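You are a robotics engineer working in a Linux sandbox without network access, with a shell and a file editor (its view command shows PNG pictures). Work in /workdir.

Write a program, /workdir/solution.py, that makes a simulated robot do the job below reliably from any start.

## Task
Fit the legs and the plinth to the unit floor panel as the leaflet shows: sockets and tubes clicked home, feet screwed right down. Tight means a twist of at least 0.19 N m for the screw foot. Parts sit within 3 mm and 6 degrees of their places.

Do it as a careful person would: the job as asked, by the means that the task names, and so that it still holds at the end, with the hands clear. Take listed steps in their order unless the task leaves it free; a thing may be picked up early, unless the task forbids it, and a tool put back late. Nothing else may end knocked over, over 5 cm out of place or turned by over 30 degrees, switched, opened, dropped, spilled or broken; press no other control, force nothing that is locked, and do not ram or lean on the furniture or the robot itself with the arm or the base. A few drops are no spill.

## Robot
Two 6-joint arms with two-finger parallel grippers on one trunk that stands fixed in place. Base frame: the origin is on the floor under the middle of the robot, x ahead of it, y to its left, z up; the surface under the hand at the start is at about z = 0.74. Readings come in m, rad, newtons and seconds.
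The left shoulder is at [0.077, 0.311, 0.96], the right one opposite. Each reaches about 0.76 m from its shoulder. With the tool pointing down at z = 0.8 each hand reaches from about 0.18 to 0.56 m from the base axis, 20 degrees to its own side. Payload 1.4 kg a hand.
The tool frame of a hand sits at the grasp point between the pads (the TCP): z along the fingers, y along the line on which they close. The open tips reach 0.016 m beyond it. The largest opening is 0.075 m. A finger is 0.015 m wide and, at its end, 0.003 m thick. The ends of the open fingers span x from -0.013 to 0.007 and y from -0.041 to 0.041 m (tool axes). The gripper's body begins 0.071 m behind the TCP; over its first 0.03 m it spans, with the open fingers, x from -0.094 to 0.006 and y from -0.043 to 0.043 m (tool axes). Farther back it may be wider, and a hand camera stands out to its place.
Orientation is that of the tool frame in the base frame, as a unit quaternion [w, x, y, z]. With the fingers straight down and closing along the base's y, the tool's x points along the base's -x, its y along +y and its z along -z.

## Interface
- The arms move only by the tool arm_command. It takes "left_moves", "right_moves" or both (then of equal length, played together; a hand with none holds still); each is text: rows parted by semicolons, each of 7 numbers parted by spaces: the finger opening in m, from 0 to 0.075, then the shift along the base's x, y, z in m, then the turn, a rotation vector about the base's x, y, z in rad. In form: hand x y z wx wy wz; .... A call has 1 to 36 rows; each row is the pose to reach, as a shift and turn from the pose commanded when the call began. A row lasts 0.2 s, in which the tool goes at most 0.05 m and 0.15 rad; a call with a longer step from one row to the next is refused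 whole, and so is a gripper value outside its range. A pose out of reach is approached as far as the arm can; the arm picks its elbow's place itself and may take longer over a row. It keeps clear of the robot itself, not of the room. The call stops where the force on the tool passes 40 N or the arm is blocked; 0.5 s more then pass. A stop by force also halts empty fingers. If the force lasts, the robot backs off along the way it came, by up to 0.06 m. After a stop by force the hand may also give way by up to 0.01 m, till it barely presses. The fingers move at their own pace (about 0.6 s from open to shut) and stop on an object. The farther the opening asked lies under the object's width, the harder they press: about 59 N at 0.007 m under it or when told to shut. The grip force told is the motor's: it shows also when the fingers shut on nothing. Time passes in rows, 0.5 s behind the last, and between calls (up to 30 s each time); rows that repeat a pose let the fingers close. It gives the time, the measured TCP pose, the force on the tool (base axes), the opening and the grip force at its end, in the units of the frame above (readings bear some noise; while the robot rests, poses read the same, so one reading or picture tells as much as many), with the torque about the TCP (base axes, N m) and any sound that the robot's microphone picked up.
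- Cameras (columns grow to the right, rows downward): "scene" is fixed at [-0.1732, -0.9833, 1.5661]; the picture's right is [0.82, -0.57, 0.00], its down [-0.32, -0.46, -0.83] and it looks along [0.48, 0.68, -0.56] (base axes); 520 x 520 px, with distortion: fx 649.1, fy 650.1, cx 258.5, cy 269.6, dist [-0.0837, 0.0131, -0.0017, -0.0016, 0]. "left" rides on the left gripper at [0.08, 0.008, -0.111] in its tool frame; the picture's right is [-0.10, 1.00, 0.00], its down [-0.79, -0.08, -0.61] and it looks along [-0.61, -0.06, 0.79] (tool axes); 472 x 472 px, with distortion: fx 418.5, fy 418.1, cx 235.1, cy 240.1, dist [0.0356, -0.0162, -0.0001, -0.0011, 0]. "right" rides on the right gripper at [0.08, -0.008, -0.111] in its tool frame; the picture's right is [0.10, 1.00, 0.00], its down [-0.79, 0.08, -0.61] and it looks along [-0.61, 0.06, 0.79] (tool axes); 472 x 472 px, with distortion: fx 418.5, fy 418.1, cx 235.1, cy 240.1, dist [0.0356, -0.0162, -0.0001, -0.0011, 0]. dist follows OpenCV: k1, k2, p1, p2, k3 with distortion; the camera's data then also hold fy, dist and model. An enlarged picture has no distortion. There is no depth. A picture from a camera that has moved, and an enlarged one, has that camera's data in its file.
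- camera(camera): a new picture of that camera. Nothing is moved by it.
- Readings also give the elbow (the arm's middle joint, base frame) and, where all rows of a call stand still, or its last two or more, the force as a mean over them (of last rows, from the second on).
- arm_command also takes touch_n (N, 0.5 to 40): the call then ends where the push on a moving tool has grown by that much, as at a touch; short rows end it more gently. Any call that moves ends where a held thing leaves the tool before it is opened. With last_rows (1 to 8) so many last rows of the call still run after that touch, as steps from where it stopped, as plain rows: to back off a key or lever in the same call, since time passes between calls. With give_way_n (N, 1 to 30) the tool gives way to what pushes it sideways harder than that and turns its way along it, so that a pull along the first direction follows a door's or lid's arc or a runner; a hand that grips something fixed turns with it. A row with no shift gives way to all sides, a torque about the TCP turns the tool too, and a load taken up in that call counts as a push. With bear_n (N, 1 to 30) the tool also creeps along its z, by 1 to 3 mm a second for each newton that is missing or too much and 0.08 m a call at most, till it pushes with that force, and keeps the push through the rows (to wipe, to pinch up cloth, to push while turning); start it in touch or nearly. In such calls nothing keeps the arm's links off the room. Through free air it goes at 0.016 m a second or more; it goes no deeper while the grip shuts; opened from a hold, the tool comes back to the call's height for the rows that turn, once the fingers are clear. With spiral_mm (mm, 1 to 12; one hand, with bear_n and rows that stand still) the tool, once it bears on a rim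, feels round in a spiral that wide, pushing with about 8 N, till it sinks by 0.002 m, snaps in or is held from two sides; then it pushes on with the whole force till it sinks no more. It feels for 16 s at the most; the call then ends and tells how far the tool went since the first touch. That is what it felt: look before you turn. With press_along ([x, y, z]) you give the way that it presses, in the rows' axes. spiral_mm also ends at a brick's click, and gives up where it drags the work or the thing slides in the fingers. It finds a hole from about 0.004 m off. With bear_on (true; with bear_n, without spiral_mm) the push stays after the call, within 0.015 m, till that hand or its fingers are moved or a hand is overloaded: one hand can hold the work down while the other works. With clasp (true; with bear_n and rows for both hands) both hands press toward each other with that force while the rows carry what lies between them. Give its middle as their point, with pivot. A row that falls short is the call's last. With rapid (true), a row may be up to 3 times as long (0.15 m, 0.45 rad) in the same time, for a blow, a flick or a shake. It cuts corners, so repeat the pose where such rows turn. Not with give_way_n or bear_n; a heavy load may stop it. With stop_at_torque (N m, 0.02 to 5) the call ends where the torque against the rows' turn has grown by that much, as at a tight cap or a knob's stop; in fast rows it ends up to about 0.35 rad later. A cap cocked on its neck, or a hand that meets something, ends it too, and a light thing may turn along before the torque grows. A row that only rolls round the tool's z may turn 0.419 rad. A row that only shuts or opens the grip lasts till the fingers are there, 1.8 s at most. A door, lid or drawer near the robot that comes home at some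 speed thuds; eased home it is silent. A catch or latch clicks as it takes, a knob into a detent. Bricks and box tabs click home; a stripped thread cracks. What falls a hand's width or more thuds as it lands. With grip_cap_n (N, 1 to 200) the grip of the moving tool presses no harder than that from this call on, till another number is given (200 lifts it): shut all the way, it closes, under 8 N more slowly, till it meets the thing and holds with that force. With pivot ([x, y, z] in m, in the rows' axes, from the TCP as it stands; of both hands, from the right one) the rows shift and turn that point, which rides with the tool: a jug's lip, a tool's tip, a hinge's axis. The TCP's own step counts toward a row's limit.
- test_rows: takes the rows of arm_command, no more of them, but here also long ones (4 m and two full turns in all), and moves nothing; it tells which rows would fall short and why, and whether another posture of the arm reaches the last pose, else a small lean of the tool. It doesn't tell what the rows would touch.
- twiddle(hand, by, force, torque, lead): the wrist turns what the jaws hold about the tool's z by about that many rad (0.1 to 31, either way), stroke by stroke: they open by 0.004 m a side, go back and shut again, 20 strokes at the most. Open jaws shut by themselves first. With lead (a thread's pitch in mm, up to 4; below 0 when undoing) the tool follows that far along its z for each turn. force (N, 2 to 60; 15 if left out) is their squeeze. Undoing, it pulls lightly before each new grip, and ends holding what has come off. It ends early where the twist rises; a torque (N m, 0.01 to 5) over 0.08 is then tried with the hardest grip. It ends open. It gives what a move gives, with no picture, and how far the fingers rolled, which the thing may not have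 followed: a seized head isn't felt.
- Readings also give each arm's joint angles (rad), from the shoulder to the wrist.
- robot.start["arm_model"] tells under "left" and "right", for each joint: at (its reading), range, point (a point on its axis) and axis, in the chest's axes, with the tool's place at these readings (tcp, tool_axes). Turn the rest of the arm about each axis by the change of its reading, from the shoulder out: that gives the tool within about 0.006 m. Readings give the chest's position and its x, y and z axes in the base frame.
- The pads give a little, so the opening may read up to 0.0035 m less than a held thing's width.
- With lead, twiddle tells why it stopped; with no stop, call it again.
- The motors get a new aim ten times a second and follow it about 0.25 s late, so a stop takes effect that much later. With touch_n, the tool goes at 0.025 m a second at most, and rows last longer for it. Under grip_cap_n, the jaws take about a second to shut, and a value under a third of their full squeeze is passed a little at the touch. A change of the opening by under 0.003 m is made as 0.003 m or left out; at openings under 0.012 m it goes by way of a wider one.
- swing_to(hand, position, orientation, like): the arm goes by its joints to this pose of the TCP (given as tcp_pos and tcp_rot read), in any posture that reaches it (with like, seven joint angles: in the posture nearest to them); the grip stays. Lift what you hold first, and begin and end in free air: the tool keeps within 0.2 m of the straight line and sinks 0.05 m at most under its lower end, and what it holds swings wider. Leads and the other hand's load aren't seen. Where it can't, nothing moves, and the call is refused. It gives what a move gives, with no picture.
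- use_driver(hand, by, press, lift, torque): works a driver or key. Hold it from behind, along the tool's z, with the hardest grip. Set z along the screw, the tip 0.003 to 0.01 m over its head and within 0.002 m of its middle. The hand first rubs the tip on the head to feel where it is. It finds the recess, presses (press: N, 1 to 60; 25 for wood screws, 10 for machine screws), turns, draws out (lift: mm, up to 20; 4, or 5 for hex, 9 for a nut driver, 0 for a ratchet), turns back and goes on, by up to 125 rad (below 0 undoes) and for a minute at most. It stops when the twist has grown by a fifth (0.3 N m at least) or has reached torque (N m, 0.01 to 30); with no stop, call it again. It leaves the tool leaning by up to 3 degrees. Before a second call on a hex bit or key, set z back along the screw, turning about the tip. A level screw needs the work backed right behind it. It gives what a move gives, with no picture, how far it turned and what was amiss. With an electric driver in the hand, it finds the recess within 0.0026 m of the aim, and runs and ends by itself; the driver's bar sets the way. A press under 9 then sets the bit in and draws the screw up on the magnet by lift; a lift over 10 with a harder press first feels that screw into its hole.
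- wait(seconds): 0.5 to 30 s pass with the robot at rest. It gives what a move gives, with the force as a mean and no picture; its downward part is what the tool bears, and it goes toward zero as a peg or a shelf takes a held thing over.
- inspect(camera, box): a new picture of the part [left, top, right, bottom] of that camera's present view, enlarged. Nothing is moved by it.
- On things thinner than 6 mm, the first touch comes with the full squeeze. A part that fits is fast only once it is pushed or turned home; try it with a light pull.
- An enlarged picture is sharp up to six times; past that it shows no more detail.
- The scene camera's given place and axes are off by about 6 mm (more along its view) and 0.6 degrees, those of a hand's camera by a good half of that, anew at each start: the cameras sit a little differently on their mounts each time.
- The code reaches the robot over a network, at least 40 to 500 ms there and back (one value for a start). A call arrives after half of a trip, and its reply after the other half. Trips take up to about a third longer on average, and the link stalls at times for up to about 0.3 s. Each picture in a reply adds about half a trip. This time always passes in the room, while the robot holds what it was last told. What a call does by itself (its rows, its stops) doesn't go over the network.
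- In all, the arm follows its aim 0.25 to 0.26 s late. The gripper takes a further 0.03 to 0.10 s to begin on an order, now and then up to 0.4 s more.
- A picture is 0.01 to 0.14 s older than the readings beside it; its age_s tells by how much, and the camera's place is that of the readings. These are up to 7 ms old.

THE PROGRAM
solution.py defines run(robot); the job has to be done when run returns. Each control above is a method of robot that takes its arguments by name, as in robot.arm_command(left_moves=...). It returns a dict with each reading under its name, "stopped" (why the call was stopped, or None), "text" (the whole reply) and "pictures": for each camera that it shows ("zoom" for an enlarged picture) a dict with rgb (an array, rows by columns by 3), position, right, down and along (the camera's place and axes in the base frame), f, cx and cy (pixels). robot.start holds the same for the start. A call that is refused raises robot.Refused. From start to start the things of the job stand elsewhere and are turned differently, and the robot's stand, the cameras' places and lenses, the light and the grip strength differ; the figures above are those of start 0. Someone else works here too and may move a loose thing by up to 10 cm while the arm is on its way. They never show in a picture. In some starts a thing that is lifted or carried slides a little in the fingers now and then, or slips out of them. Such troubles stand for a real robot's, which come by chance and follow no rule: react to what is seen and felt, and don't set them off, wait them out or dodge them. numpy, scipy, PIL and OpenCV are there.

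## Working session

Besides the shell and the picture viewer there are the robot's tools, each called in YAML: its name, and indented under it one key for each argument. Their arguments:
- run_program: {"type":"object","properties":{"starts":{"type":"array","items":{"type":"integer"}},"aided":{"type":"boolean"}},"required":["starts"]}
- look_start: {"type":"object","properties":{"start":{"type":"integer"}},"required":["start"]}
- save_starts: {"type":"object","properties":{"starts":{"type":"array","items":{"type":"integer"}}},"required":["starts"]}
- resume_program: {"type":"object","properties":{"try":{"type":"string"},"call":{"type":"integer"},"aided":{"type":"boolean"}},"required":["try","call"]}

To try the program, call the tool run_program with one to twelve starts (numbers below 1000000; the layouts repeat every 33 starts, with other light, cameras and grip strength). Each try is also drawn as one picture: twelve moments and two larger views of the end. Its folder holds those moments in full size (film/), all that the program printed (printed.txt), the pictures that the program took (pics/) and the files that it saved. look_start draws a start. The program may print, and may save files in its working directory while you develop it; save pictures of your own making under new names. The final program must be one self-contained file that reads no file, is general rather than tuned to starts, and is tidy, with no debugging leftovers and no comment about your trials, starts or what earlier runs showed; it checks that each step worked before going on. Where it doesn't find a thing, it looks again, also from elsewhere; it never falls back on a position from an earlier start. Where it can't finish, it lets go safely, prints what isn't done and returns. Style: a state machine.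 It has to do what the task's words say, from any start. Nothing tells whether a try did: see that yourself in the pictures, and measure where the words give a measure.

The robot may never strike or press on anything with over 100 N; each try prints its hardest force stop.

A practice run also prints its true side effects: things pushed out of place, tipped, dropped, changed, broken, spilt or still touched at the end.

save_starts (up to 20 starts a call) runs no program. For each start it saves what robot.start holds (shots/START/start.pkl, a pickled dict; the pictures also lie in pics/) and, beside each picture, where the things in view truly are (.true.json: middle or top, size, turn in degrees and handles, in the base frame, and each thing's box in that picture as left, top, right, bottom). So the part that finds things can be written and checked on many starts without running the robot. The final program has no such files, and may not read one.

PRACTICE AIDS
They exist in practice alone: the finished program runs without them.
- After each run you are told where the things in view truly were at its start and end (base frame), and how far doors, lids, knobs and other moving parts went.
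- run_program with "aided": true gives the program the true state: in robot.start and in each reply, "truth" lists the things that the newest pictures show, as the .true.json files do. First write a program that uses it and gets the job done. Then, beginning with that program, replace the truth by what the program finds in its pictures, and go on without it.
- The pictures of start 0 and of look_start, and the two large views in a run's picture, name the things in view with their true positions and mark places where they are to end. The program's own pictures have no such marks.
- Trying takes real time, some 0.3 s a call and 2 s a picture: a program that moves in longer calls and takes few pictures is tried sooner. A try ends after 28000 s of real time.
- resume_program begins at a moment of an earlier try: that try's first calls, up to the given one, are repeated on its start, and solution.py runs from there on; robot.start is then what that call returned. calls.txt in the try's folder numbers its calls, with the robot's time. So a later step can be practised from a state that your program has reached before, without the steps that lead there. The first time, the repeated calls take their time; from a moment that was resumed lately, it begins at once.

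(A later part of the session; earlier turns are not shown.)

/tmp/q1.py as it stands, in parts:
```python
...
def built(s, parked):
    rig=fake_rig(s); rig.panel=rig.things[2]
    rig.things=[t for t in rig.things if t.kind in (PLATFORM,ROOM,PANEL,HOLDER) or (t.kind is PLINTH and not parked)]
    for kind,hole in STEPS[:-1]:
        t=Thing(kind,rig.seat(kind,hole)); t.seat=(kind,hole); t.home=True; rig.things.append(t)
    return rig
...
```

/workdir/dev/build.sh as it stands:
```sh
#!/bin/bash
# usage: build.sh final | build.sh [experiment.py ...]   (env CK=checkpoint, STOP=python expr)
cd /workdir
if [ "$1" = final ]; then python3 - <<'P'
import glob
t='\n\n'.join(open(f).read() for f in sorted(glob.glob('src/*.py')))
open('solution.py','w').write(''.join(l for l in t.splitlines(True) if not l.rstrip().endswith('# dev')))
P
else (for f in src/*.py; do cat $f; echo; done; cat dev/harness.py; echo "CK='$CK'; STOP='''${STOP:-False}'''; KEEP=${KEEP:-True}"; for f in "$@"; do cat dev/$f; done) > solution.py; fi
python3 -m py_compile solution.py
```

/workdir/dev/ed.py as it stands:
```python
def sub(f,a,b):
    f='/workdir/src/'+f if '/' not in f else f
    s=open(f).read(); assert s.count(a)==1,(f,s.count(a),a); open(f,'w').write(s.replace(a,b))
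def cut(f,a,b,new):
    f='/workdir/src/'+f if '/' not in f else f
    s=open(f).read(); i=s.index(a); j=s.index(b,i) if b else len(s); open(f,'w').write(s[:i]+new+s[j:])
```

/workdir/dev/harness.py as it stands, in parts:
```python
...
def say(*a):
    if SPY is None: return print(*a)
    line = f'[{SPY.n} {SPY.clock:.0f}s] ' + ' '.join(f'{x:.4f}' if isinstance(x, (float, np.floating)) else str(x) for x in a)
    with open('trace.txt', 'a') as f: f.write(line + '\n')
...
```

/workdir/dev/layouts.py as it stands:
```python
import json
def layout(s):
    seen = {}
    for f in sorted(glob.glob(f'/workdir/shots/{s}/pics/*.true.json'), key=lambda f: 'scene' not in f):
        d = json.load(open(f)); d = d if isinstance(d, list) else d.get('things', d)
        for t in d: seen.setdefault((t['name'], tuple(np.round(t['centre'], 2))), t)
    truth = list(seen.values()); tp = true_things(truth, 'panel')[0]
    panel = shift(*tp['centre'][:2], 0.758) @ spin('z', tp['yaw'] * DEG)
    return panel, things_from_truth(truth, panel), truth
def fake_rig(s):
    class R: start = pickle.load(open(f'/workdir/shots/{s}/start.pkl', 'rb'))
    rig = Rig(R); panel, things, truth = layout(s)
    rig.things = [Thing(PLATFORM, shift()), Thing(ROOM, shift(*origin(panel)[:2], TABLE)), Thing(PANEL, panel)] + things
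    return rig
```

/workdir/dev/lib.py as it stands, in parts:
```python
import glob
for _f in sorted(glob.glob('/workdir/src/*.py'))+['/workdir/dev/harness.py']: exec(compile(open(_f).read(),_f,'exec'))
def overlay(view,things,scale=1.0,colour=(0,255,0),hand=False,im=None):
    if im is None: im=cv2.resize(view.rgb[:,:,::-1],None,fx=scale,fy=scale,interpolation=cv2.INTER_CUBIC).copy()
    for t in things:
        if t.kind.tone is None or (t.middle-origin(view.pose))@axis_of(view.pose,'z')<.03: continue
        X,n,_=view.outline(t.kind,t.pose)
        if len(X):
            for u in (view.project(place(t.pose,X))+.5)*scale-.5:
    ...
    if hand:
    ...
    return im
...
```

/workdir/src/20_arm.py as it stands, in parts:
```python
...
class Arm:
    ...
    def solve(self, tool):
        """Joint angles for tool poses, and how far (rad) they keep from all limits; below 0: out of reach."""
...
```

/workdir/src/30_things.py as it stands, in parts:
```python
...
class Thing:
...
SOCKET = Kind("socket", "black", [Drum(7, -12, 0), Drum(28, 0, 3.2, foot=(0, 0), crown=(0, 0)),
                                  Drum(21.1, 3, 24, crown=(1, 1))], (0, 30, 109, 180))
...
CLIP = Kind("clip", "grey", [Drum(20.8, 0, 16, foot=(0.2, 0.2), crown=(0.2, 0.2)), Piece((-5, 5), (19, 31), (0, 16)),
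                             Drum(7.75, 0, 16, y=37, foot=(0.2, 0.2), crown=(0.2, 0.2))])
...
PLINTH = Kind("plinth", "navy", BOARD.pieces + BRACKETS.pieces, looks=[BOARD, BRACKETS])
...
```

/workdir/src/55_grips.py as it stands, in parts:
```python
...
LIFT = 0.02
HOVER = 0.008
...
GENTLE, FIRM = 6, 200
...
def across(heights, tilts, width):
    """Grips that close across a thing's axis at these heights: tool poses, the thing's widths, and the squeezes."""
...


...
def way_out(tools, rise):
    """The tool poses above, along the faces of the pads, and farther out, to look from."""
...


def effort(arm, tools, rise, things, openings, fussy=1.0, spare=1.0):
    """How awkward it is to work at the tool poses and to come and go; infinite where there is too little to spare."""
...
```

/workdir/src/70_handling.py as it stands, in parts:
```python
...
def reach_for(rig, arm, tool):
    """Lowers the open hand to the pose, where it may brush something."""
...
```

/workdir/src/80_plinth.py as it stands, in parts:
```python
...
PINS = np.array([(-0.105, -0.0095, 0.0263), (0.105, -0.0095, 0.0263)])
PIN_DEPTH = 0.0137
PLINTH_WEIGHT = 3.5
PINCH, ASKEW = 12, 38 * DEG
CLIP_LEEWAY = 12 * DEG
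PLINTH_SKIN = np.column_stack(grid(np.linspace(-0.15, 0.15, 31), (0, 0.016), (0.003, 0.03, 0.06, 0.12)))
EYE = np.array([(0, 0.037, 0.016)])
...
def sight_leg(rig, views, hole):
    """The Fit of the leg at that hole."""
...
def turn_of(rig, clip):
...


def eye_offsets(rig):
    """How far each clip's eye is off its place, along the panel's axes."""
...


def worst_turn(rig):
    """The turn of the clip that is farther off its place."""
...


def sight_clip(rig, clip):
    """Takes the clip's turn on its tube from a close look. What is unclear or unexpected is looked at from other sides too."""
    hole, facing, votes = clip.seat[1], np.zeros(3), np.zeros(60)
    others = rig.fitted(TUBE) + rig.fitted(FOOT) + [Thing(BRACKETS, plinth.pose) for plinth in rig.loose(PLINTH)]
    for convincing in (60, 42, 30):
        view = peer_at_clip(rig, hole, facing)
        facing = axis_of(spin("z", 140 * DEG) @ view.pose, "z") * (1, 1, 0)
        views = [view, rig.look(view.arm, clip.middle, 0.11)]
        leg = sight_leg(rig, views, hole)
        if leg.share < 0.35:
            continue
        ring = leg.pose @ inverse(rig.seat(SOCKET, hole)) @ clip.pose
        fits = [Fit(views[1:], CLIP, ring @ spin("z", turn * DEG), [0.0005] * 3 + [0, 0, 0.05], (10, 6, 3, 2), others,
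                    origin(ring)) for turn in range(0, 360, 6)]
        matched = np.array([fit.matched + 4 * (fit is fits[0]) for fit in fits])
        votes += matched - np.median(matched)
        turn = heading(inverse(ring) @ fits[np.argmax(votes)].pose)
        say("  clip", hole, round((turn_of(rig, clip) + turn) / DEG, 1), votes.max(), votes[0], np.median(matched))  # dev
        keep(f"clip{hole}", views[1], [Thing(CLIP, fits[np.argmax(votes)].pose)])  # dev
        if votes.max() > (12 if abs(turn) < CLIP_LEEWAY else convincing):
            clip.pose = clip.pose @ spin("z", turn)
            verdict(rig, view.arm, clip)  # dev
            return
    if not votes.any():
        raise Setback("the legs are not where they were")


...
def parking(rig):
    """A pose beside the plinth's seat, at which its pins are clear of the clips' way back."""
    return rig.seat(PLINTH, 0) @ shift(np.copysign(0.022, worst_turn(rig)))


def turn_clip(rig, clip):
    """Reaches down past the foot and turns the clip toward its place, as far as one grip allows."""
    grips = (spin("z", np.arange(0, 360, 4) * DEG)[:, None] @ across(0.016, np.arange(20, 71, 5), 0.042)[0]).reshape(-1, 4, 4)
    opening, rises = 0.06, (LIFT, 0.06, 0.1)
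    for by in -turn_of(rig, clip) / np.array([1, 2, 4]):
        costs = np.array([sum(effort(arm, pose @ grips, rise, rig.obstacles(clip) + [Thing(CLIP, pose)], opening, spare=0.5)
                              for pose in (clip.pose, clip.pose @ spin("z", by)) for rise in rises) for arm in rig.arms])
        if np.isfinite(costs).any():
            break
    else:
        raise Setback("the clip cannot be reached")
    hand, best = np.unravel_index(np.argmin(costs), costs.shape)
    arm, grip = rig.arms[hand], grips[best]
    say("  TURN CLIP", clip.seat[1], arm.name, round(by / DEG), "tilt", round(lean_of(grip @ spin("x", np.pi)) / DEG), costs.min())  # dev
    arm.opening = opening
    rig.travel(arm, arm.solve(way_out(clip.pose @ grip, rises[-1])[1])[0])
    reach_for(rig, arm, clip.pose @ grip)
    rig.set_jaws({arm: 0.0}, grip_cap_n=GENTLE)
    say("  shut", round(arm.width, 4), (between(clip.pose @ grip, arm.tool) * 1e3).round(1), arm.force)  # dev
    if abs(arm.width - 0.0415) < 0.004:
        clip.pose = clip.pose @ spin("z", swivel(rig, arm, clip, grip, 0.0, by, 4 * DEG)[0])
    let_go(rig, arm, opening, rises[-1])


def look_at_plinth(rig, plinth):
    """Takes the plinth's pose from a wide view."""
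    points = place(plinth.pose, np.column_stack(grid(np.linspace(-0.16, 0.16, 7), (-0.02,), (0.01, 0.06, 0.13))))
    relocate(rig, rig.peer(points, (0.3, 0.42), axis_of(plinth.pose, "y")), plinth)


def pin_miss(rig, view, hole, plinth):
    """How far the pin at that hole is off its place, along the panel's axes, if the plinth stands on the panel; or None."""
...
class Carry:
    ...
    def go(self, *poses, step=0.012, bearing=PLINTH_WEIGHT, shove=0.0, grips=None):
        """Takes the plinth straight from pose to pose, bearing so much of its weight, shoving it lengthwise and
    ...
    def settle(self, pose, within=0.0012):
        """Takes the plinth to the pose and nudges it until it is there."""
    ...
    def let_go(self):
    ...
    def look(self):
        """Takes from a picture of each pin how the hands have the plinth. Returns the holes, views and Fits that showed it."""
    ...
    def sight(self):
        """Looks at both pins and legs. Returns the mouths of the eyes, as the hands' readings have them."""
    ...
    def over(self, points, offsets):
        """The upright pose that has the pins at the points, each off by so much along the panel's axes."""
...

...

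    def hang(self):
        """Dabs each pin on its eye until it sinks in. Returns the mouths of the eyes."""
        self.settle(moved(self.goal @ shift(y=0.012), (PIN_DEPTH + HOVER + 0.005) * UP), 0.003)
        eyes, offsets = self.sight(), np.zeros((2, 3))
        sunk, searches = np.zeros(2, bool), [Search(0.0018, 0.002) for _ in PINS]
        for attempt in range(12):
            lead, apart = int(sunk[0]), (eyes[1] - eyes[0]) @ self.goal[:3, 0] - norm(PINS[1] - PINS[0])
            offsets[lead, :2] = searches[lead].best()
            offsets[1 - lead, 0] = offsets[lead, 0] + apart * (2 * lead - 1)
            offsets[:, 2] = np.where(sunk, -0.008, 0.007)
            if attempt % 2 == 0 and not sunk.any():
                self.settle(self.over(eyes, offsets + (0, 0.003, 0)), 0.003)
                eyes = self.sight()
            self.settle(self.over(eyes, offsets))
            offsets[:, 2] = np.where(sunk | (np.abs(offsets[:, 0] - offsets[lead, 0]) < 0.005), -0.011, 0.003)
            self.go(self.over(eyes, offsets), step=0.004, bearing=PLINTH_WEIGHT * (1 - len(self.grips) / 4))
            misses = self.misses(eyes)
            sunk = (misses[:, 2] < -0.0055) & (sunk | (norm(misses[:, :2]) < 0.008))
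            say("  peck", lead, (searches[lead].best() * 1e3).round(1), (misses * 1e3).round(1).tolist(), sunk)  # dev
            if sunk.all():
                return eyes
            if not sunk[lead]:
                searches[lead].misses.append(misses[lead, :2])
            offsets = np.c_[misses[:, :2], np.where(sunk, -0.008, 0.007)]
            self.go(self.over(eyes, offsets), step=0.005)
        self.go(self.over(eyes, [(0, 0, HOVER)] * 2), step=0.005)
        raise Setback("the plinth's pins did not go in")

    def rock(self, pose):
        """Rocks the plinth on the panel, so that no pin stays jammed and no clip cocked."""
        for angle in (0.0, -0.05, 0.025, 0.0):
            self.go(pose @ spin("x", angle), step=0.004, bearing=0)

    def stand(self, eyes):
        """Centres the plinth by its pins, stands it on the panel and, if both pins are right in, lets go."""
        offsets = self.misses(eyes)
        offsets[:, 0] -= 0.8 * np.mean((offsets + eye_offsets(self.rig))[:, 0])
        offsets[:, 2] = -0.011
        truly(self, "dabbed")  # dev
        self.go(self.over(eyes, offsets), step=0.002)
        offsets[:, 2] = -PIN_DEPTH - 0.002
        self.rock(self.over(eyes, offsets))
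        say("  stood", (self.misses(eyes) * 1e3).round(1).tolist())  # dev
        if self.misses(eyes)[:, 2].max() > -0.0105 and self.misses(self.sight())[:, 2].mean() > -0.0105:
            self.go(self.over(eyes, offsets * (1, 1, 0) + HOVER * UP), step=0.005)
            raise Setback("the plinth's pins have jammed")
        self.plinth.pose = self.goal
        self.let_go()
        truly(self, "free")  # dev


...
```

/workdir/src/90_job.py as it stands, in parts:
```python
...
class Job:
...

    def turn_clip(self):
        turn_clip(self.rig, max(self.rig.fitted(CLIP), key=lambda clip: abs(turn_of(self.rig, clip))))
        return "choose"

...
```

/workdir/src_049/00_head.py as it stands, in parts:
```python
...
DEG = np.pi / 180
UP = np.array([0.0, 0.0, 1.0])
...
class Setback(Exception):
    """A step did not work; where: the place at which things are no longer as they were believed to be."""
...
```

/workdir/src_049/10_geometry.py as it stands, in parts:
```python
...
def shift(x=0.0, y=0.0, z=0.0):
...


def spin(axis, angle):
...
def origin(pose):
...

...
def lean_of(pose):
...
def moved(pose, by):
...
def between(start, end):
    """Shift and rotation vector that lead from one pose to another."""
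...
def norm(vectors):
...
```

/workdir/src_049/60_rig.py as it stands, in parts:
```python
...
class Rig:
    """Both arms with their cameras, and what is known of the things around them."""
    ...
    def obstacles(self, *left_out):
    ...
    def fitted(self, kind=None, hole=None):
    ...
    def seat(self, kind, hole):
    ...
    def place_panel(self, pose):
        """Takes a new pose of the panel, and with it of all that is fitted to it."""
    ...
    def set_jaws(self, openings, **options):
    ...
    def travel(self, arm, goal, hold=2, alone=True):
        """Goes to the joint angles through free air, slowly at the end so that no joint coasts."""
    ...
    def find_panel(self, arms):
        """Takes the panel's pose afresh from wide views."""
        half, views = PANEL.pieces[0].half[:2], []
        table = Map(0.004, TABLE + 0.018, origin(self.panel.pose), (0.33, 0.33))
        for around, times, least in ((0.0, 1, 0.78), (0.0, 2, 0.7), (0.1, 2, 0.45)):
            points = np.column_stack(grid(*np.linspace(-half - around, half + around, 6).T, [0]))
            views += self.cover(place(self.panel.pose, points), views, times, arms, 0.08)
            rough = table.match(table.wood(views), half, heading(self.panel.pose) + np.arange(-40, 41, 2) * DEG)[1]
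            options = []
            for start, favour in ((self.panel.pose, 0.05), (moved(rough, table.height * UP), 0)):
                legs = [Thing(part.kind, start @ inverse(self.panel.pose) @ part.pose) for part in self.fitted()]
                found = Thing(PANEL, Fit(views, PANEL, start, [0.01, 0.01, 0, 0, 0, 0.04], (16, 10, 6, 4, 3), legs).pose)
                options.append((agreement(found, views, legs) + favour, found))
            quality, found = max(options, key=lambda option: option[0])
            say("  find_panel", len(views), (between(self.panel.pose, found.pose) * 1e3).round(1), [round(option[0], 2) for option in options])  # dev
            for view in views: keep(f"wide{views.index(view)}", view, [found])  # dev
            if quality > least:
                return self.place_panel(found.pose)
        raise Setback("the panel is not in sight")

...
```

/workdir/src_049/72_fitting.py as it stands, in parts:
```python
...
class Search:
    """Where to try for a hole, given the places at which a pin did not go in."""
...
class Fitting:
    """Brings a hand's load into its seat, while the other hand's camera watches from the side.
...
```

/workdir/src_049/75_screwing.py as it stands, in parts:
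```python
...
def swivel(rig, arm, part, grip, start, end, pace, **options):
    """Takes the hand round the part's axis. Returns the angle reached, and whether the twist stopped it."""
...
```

```bash
cd /workdir; python3 - <<'E'
exec(open('dev/ed.py').read())
f='80_plinth.py'
sub(f,'CLIP_LEEWAY = 12 * DEG','CLIP_LEEWAY = 36 * DEG')
sub(f,'(12 if abs(turn) < CLIP_LEEWAY else convincing)','(12 if abs(turn) < 12 * DEG else convincing)')
sub(f,'np.copysign(0.022, worst_turn(rig))','np.copysign(0.027, worst_turn(rig))')
cut(f,'def turn_clip','def look_at_plinth','''def turn_clip(rig, clip):
    """Reaches down past the foot and turns the clip toward its place, as far as one grip allows. Returns the arm used."""
    grips = spin("z", np.arange(0, 360, 4) * DEG) @ across(0.017, [59], 0.042)[0] @ shift(z=-0.002)
    opening, rises, hole = 0.068, (LIFT, 0.06, 0.1), clip.seat[1]
    for by in -turn_of(rig, clip) * np.array([1, 0.7, 0.5, 0.25]):
        poses = clip.pose @ spin("z", np.linspace(0, by, 8))
        checks = list(itertools.product(poses[[0, -1]], rises)) + [(pose, 0.0) for pose in poses[1:-1]]
        costs = np.array([sum(effort(arm, pose @ grips, rise, rig.obstacles(clip) + [Thing(CLIP, pose)], opening)
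                              for pose, rise in checks) for arm in rig.arms])
        if np.isfinite(costs).any():
            break
    else:
        raise Setback("the clip cannot be reached")
    hand, best = np.unravel_index(np.argmin(costs), costs.shape)
    arm, grip = rig.arms[hand], grips[best]
    say("  TURN CLIP", hole, arm.name, round(by / DEG), "of", round(turn_of(rig, clip) / DEG), costs.min())  # dev
    arm.opening = opening
    rig.travel(arm, arm.solve(way_out(clip.pose @ grip, rises[-1])[1])[0])
    leg, top = sight_leg(rig, [rig.look(arm)], hole), shift(z=0.12)
    if leg.share > 0.35:
        rig.place_panel(moved(rig.panel.pose, origin(leg.pose @ top) - origin(rig.seat(SOCKET, hole) @ top)))
    reach_for(rig, arm, clip.pose @ grip)
    rig.set_jaws({arm: 0.0}, grip_cap_n=GENTLE)
    say("  shut", round(arm.width, 4), (between(clip.pose @ grip, arm.tool) * 1e3).round(1), arm.force)  # dev
    if abs(arm.width - 0.0415) < 0.004:
        clip.pose = clip.pose @ spin("z", swivel(rig, arm, clip, grip, 0.0, by, 4 * DEG)[0])
    let_go(rig, arm, opening, rises[-1])
    return arm


''')
cut(f,'    def hang(self):','    def rock','''    def swing(self, eyes, offsets, holes):
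        """Turns the clips at these holes so that their eyes follow pins with these offsets, which are thereby used up."""
        before = eye_offsets(self.rig)
        for hole in holes:
            sine = np.clip((before[hole, 0] + offsets[hole, 0]) / EYE[0, 1], -0.8, 0.8)
            self.rig.fitted(CLIP, hole)[0].pose = self.rig.seat(CLIP, hole) @ spin("z", -np.arcsin(sine))
            offsets[hole, 0] = 0.0
        eyes += (eye_offsets(self.rig) - before) @ self.goal[:3, :3].T

    def hang(self):
        """Dabs each pin on its eye until it sinks in. Returns the mouths of the eyes.

        The eye that is farther off its place comes first, and is then drawn along by its pin. The plinth draws near by
        steps, since its face would turn a clip that it brushed.
        """
        self.settle(moved(self.goal @ shift(y=0.012), (PIN_DEPTH + HOVER + 0.005) * UP), 0.003)
        eyes, offsets = self.sight(), np.zeros((2, 3))
        sunk, searches = np.zeros(2, bool), [Search(0.0018, 0.002) for _ in PINS]
        for attempt in range(10):
            lead = int(np.argmax(np.abs(eye_offsets(self.rig)[:, 0]) - sunk))
            apart = ((eyes[1] - eyes[0]) @ self.goal[:3, 0] - norm(PINS[1] - PINS[0])) * (2 * lead - 1)
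            both = abs(apart) < 0.003 and not sunk.any()
            offsets[lead, :2] = searches[lead].best() - (both * apart / 2, 0)
            offsets[1 - lead, 0] = offsets[lead, 0] + apart
            if not sunk.any():
                offsets[1 - lead, 1] = 0.0 if both else 0.004
            offsets[:, 2] = np.where(sunk, -0.008, 0.007)
            self.swing(eyes, offsets, np.flatnonzero(sunk))
            if attempt % 2 == 0 and not sunk.any():
                self.settle(self.over(eyes, offsets + (0, 0.006, 0)), 0.003)
                eyes = self.sight()
            self.settle(self.over(eyes, offsets + np.outer(~sunk, (0, 0.003, 0))), 0.002)
            self.settle(self.over(eyes, offsets))
            offsets[:, 2] = np.where(sunk | both | (np.arange(2) == lead), -0.011, 0.003)
            self.go(self.over(eyes, offsets), step=0.004, bearing=PLINTH_WEIGHT * (1 - len(self.grips) / 4))
            misses = self.misses(eyes)
            sunk = (misses[:, 2] < -0.0055) & (offsets[:, 2] < 0) & (sunk | (norm(misses[:, :2]) < 0.008))
            say("  peck", lead, (offsets[lead, :2] * 1e3).round(1), (misses * 1e3).round(1).tolist(), sunk, round(apart * 1e3, 1))  # dev
            if sunk.all():
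                return eyes
            if not sunk[lead]:
                searches[lead].misses.append(misses[lead, :2])
            offsets = np.c_[misses[:, :2], np.where(sunk, -0.008, 0.007)]
            self.go(self.over(eyes, offsets), step=0.005)
        self.go(self.over(eyes, [(0, 0.003, HOVER)] * 2), step=0.005)
        raise Setback("the plinth's pins did not go in")

''')
sub(f,'''        offsets[:, 0] -= 0.8 * np.mean((offsets + eye_offsets(self.rig))[:, 0])
        offsets[:, 2] = -0.011
''','''        offsets[:, 0] -= np.mean((0.8 * offsets + eye_offsets(self.rig))[:, 0])
        offsets[:, 2] = -0.011
        self.swing(eyes, offsets, (0, 1))
''')
sub('90_job.py','''        turn_clip(self.rig, max(self.rig.fitted(CLIP), key=lambda clip: abs(turn_of(self.rig, clip))))
''','''        arm = turn_clip(self.rig, max(self.rig.fitted(CLIP), key=lambda clip: abs(turn_of(self.rig, clip))))
        self.rig.find_panel([arm])
''')
sub('60_rig.py','''for around, times, least in ((0.0, 1, 0.78), (0.0, 2, 0.7), (0.1, 2, 0.45)):''','''for around, turn, times, least in ((0.0, 40, 1, 0.78), (0.0, 40, 2, 0.7), (0.1, 80, 2, 0.45)):''')
sub('60_rig.py','np.arange(-40, 41, 2) * DEG','np.arange(-turn, turn + 1, 2) * DEG')
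E
sed -n 45,189p src/72_fitting.py
```

```text
    @property
    def clicked(self):
        return self.rig.clicks > self.clicks_before

    def tool_at(self, height, spot=None):
        """The tool pose with the load upright and its tip so high over the mouth, or over another spot."""
        pose = self.rig.seat(self.kind, self.hole) @ self.turn
        pose[:3, 3] = np.append(self.mouth[:2] if spot is None else spot, self.mouth[2] + height)
        return pose @ inverse(self.part.pose @ self.end)

    def believe(self, mouth, doubt):
        """Weighs a new measure of the mouth against the ones before; one that is far off counts less."""
        news = mouth - self.mouth
        doubt = doubt * max(1.0, news @ np.linalg.solve(self.doubt + doubt, news) / 8)
        gain = self.doubt @ np.linalg.inv(self.doubt + doubt)
        self.mouth, self.doubt = self.mouth + gain @ news, self.doubt - gain @ self.doubt + np.eye(3) * 0.0003 ** 2

    def sight(self, views):
        """Measures the way from the load's tip to the mouth in views from one place. Returns whether the seat showed.

        The watcher's views also tell where the panel lies and how the load leans.
        """
        rig, arm, tip, aside = self.rig, self.arm, self.tip, views[0].arm is self.watcher
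        load, leeway = Thing(self.kind, arm.tool @ self.part.pose), [0.003, 0.003, 0.002, 0.002, 0.002, 0.008]
        around = [hand_as_thing(arm)] * aside + [thing for thing in rig.things if thing.kind.tone in ("black", "grey")
                                                 and (thing.kind is CLIP or thing not in rig.fitted(hole=self.hole))]
        if aside:
            panel = best_fit(views[:1], PANEL, rig.panel.pose, leeway, around + rig.fitted() + [load], self.modelled_mouth())
            say("  panel", (between(rig.panel.pose, panel.pose) * 1e3).round(1), panel.matched, round(panel.share, 2))  # dev
            if panel.share > 0.5 and panel.matched > 70:
                rig.place_panel(panel.pose)
        base, mouth = rig.panel, self.modelled_mouth()
        if self.kind is not SOCKET:
            base = Thing(CUP if self.kind is TUBE else POST, rig.seat(SOCKET, self.hole))
        seat = best_fit(views, base.kind, base.pose, leeway, around + [load], mouth)
        held = best_fit(views, self.kind, load.pose, [0.003] * 3 + [0.015] * 3, around + [base] * (base is not rig.panel), tip)
        seen_tip, seen_mouth = origin(held.pose @ self.end), place(seat.pose @ inverse(base.pose), mouth[None])[0]
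        before = self.mouth  # dev
        shows = seat.share > 0.4 and seat.matched > 11
        if shows and held.share > 0.3:
            ray = unit(tip - origin(views[0].pose))
            self.believe(tip + seen_mouth - seen_tip,
                         seat.doubt + held.doubt + np.eye(3) * 0.0004 ** 2 + np.outer(ray, ray) * 0.005 ** 2)
            if aside:
                self.part.pose = inverse(arm.tool) @ moved(held.pose, tip - seen_tip)
        say("  sight", "side" if aside else "own ", "seat", seat.matched, round(seat.share, 2), "held", held.matched, round(held.share, 2), (between(load.pose, held.pose)[3:] / DEG).round(1), "meas", ((tip + seen_mouth - seen_tip - before) * 1e3).round(1), "upd", ((self.mouth - before) * 1e3).round(1), "sd", (np.sqrt(np.diag(self.doubt)) * 1e3).round(1))  # dev
        for view in views: keep(("side" if aside else "own") + str(views.index(view)), view, [Thing(base.kind, seat.pose), Thing(self.kind, held.pose)])  # dev
        return shows

    def watch(self):
        return bool(self.watcher) and self.sight([self.rig.look(self.watcher), self.rig.look(self.watcher, self.tip)])

    def post_watcher(self):
        """Takes the other hand to where it sees tip and mouth across the holder's line of sight, and is not in the way."""
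        rig, arm, watcher = self.rig, self.arm, self.rig.other(self.arm)
        watcher.opening = OPEN
        tools = np.array([arm.tool, self.tool_at(-self.depth), way_out(self.tool_at(HOVER), 0)[1]])
        things = rig.things + [arm_as_thing(arm, joints) for joints in arm.solve(tools)[0]]
        postures = viewpoints(watcher, self.mouth, (0.22, 0.48), things, 5000, (0.0, -0.22), 0.012)
        cameras = watcher.forward(postures) @ watcher.mount
        sights = self.mouth - origin(cameras)
        merits = (norm(np.cross(unit(sights), unit(self.mouth - origin(arm.tool @ arm.mount)))) - 1.5 * norm(sights)
                  - 4 * (unit(sights)[:, 2] + 0.6) ** 2)
        rings = place(YAWS[::4], np.array([(0.016, 0, 0), (0.028, 0, 0.012), (0.02, 0, -0.015)])).reshape(-1, 3)
        points = np.vstack([self.mouth + rings, self.tip + rings, place(rig.panel.pose, 1.4 * HOLES)])
        solid = [hand_as_thing(arm)] + [thing for thing in rig.things if thing.kind in (TUBE, FOOT, PLINTH)
                                        and thing not in rig.fitted(hole=self.hole)]
        best = sorted(np.argsort(-merits)[:60], key=lambda k: -merits[k]
                      - 2 * rig.latest[watcher.name].would_show(cameras[k], points, solid).mean())
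        for joints in postures[best[:3]]:
            if rig.can_travel(watcher, joints):
                rig.travel(watcher, joints, alone=False)
                self.watcher = watcher
                return

    def aloft(self):
        """Joint angles that hold the load over its seat, so that both can be seen."""
        joints, room = self.arm.solve(np.array([self.tool_at(height) for height in (0.022, 0.017, 0.012)]))
        return joints[np.argmax(np.minimum(room, 0.02))]

    def feel_in(self):
        """Looks, dabs the load on the rim and slides it there toward the hole, over and over, until it sinks in."""
        rig, arm, search = self.rig, self.arm, Search(0.0013)
        rig.travel(arm, self.aloft())
        self.post_watcher()
        for _ in range(8):
            own = sight_load(rig, arm)
            if not any([self.watch(), self.sight([own])]):
                raise Setback("the panel is not where it was")
            aim = search.best(self.mouth[:2], self.doubt[:2, :2])
            rig.slide(arm, self.tool_at(HOVER, aim), step=0.006)
            say("  hover", ((self.tip[:2] - aim) * 1e3).round(1), arm.lag.round(1))  # dev
            arm.push = np.zeros(6)
            for slid in range(3):
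                rig.slide(arm, self.tool_at(-0.008 - 0.001 * slid, aim), step=0.004)
                if 0.002 < self.sunk < 0.006:
                    self.watch()
                say("  peck" if not slid else "  slide", "aim", ((aim - self.mouth[:2]) * 1e3).round(1), "at", ((self.tip - self.mouth)[:2] * 1e3).round(1), "sunk", round(self.sunk * 1e3, 1), arm.force)  # dev
                if self.clicked or self.sunk > 0.0045 and norm((self.tip - self.mouth)[:2]) < 0.01:
                    return
                if self.sunk > 0.0045:
                    break
                if self.sunk < 0.0018:
                    self.believe(self.tip, np.diag([1.0, 1.0, 0.001]) ** 2)
                    search.misses.append(self.tip[:2])
                wish = search.best(self.mouth[:2], self.doubt[:2, :2])
                aim = aim + wish - self.tip[:2] + 0.0015 * unit(wish - self.tip[:2])
            rig.slide(arm, self.tool_at(HOVER, self.tip[:2]), step=0.005, hold=0)
            arm.push = None
            rig.slide(arm, arm.forward(self.aloft()))
        raise Setback(f"the {self.kind.name} did not go in")

    def press(self, tool, force):
        """Pushes the load straight down."""
        arm = self.arm
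        arm.push = np.r_[-force * UP, np.cross(origin(tool @ self.part.pose) - origin(tool), -force * UP)]
        self.rig.move({arm: arm.solve(tool)[0]})
        say("  press", force, "sunk", round(self.sunk * 1e3, 1), "lean", round(lean_of(arm.tool @ arm.load.pose) / DEG, 1), arm.force)  # dev

    def send_home(self):
        """Lowers the load, presses it until it clicks if it is one that does, and lets go; a foot is left on its thread."""
        rig, arm, part, spot = self.rig, self.arm, self.part, self.tip[:2]
        short = THREAD_LENGTH * (self.kind is FOOT)
        rig.park(rig.other(arm))
        if self.kind in (CLIP, FOOT):
            rig.slide(arm, self.tool_at(short - self.depth - 0.004, spot), step=0.008)
            say("  lowered", round((self.sunk - self.depth + short) * 1e3, 1), arm.force)  # dev
            seated = self.sunk > 0.93 * (self.depth - short) - 0.002
        else:
            tool = self.tool_at(-self.depth, spot)
            rig.slide(arm, tool, step=0.005)
            for force in (10, 16, 21, 25, 29, 33):
                if not self.clicked:
                    self.press(tool, force)
            self.press(tool, 0)
            seated = self.clicked
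        if not seated:
            rig.slide(arm, self.tool_at(HOVER, spot), step=0.008)
            raise Setback(f"the {self.kind.name} did not go home")
        seat = rig.seat(self.kind, self.hole)
        part.pose = moved(seat @ spin("z", heading(inverse(seat) @ arm.tool @ part.pose)), short * UP)
        part.seat, part.home = (self.kind, self.hole), self.kind is not FOOT
        rig.things.append(part)
        let_go(rig, arm, opening_for(arm.held_width), LIFT if self.kind is FOOT else self.depth + HOVER)
        verdict(rig, arm, part)  # dev
```

```bash
cd /workdir; cat > dev/x43.py <<'E'
TURNS = {49: (25, 0), 50: (0, -30), 51: (-32, 20), 53: (20, 30), 54: (-20, -25), 55: (30, -30), 61: (0, 15), 63: (-15, 0),
         64: (70, 0), 38: (0, -60), 57: (-80, 45), 44: (50, 80)}
_seat, _send = Rig.seat, Fitting.send_home
def seat_(self, kind, hole):
    pose = _seat(self, kind, hole)
    if kind is CLIP and not self.fitted(CLIP, hole):
        pose = pose @ spin('z', TURNS.get(int(os.path.basename(os.getcwd()).split('start')[1]), (0, 0))[hole] * DEG)
    return pose
def send_(self):
    _send(self)
    if self.kind is CLIP: self.part.pose = self.rig.seat(CLIP, self.hole)
Rig.seat, Fitting.send_home = seat_, send_
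E
cat > /tmp/q4.py <<'E'
exec(open('/tmp/q1.py').read().split('yaws,tilts')[0])
class Stop(Exception): pass
def tr(*a,**k): raise Stop
for s in (2,11,12):
  for hole in (0,1):
    for parked,turn in ((1,-45),(1,45),(0,-100),(0,100),(0,170)):
        rig=built(s,parked); clip=rig.fitted(CLIP,hole)[0]; clip.pose=clip.pose@spin('z',turn*DEG); rig.travel=tr
        if parked: rig.things.append(Thing(PLINTH,parking(rig)))
        try: turn_clip(rig,clip)
        except Stop: pass
        except Setback as e: print(s,hole,turn,e)
E
python3 /tmp/q4.py | cut -c1-45 | paste - - - - - | sed 's/TURN CLIP//g'; dev/build.sh x43.py
```

```text
2 0 -45 the clip cannot be reached	2 0 45 the clip cannot be reached	   0 right 25 of -100 18.40886784443	   0 right -25 of 100 18.32197704394	   0 left -42 of 170 19.868226704159
2 1 -45 the clip cannot be reached	2 1 45 the clip cannot be reached	   1 right 50 of -100 20.03094603773	   1 right -25 of 100 17.75725280620	2 1 170 the clip cannot be reached
11 0 -45 the clip cannot be reached	11 0 45 the clip cannot be reached	   0 left 50 of -100 18.134094845886	   0 left -50 of 100 18.017381009576	   0 left -42 of 170 17.858698175696
11 1 -45 the clip cannot be reached	11 1 45 the clip cannot be reached	   1 left 25 of -100 18.662015822804	   1 left -25 of 100 18.790206960916	11 1 170 the clip cannot be reached
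12 0 -45 the clip cannot be reached	12 0 45 the clip cannot be reached	   0 left 25 of -100 17.377143864613	   0 left -70 of 100 19.332919122853	   0 left -42 of 170 18.074885671323
12 1 -45 the clip cannot be reached	12 1 45 the clip cannot be reached	   1 left 50 of -100 23.164811596447	   1 left -50 of 100 21.089766952331	   1 left -42 of 170 29.460628018613
```

```bash
cd /workdir; python3 - <<'E'
exec(open('dev/ed.py').read())
f='80_plinth.py'
cut(f,'    grips = spin("z", np.arange(0, 360, 4) * DEG) @ across','        if np.isfinite(costs).any():','''    grips = (spin("z", np.arange(0, 360, 3) * DEG)[:, None] @ across(0.017, (54, 56, 59), 0.042)[0]).reshape(-1, 4, 4) @ shift(z=-0.002)
    rises, hole, turn = (LIFT, 0.06, 0.1), clip.seat[1], turn_of(rig, clip)
    for opening, most in itertools.product((0.068, 0.06), np.array([70, 50, 35, 22, 12]) * DEG):
        by = np.clip(-turn, -most, most)
        poses = clip.pose @ spin("z", np.linspace(0, by, 6))
        checks = list(itertools.product(poses[[0, -1]], rises)) + [(pose, 0.0) for pose in poses[1:-1]]
        costs = np.array([sum(effort(arm, pose @ grips, rise, rig.obstacles(clip) + [Thing(CLIP, pose)], opening, spare=0.6)
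                              for pose, rise in checks) for arm in rig.arms])
''')
sub(f,'''"of", round(turn_of(rig, clip) / DEG), costs.min())''','''"of", round(turn / DEG), opening, round(lean_of(grip @ spin("x", np.pi)) / DEG), round(costs.min()))''')
E
time python3 /tmp/q4.py | cut -c1-55 | paste - - - - - | sed 's/TURN CLIP//g'; dev/build.sh x43.py
```

```text
   0 left 12 of -45 0.068 56 28	   0 right -12 of 45 0.068 56 28	   0 left 50 of -100 0.068 56 24	   0 left -50 of 100 0.068 56 24	   0 left -50 of 170 0.068 56 24
   1 left 12 of -45 0.068 56 28	   1 right -12 of 45 0.068 56 28	   1 right 50 of -100 0.068 59 17	   1 right -50 of 100 0.068 59 17	   1 left -35 of 170 0.068 56 22
   0 left 12 of -45 0.068 56 27	   0 right -12 of 45 0.068 56 28	   0 left 70 of -100 0.068 56 23	   0 left -70 of 100 0.068 56 23	   0 left -70 of 170 0.068 56 23
   1 left 12 of -45 0.068 56 29	   1 right -12 of 45 0.068 56 29	   1 right 50 of -100 0.068 56 26	   1 right -50 of 100 0.068 56 26	   1 left -35 of 170 0.068 56 24
   0 right 12 of -45 0.068 54 28	12 0 45 the clip cannot be reached	   0 left 50 of -100 0.068 56 23	   0 left -70 of 100 0.068 59 16	   0 left -70 of 170 0.068 59 18
   1 right 12 of -45 0.068 56 27	12 1 45 the clip cannot be reached	   1 left 50 of -100 0.068 59 19	   1 left -50 of 100 0.068 59 17	   1 left -50 of 170 0.068 54 30
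real	2m54.939s
user	2m50.900s
sys	0m4.127s
```

```bash
cd /workdir; python3 - <<'E'
exec(open('dev/ed.py').read())
f='80_plinth.py'
cut(f,'    grips = (spin("z", np.arange(0, 360, 3) * DEG)[:, None] @ across','        by = np.clip','''    rises, hole, turn = (LIFT, 0.06, 0.1), clip.seat[1], turn_of(rig, clip)
    for (tilt, opening), most in itertools.product(((59, 0.068), (56, 0.064), (54, 0.06)), np.array([70, 50, 35, 22, 12]) * DEG):
        grips = spin("z", np.arange(0, 360, 3) * DEG) @ across(0.017, [tilt], 0.042)[0] @ shift(z=-0.002)
''')
sub(f,'round(lean_of(grip @ spin("x", np.pi)) / DEG), round(costs.min()))','tilt, round(costs.min()))')
E
time python3 /tmp/q4.py | cut -c1-55 | paste - - - - - | sed 's/TURN CLIP//g'; dev/build.sh x43.py; cp -r src src_051
```

```text
   0 left 12 of -45 0.068 59 29	   0 right -12 of 45 0.068 59 29	   0 left 35 of -100 0.068 59 16	   0 left -35 of 100 0.068 59 16	   0 left -35 of 170 0.068 59 16
   1 left 12 of -45 0.068 59 29	   1 right -12 of 45 0.068 59 29	   1 right 50 of -100 0.068 59 17	   1 right -50 of 100 0.068 59 17	   1 left -22 of 170 0.068 59 14
   0 left 12 of -45 0.068 59 29	   0 right -12 of 45 0.068 59 29	   0 left 50 of -100 0.068 59 15	   0 left -50 of 100 0.068 59 15	   0 left -50 of 170 0.068 59 15
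   1 left 12 of -45 0.068 59 29	   1 right -12 of 45 0.068 59 30	   1 right 35 of -100 0.068 59 18	   1 right -35 of 100 0.068 59 18	   1 left -22 of 170 0.068 59 15
   0 right 12 of -45 0.06 54 28	12 0 45 the clip cannot be reached	   0 left 50 of -100 0.068 59 31	   0 left -70 of 100 0.068 59 16	   0 left -70 of 170 0.068 59 18
   1 right 12 of -45 0.068 59 29	12 1 45 the clip cannot be reached	   1 left 50 of -100 0.068 59 19	   1 left -50 of 100 0.068 59 17	   1 left -50 of 170 0.068 59 30
real	1m22.135s
user	1m20.880s
sys	0m1.347s
```

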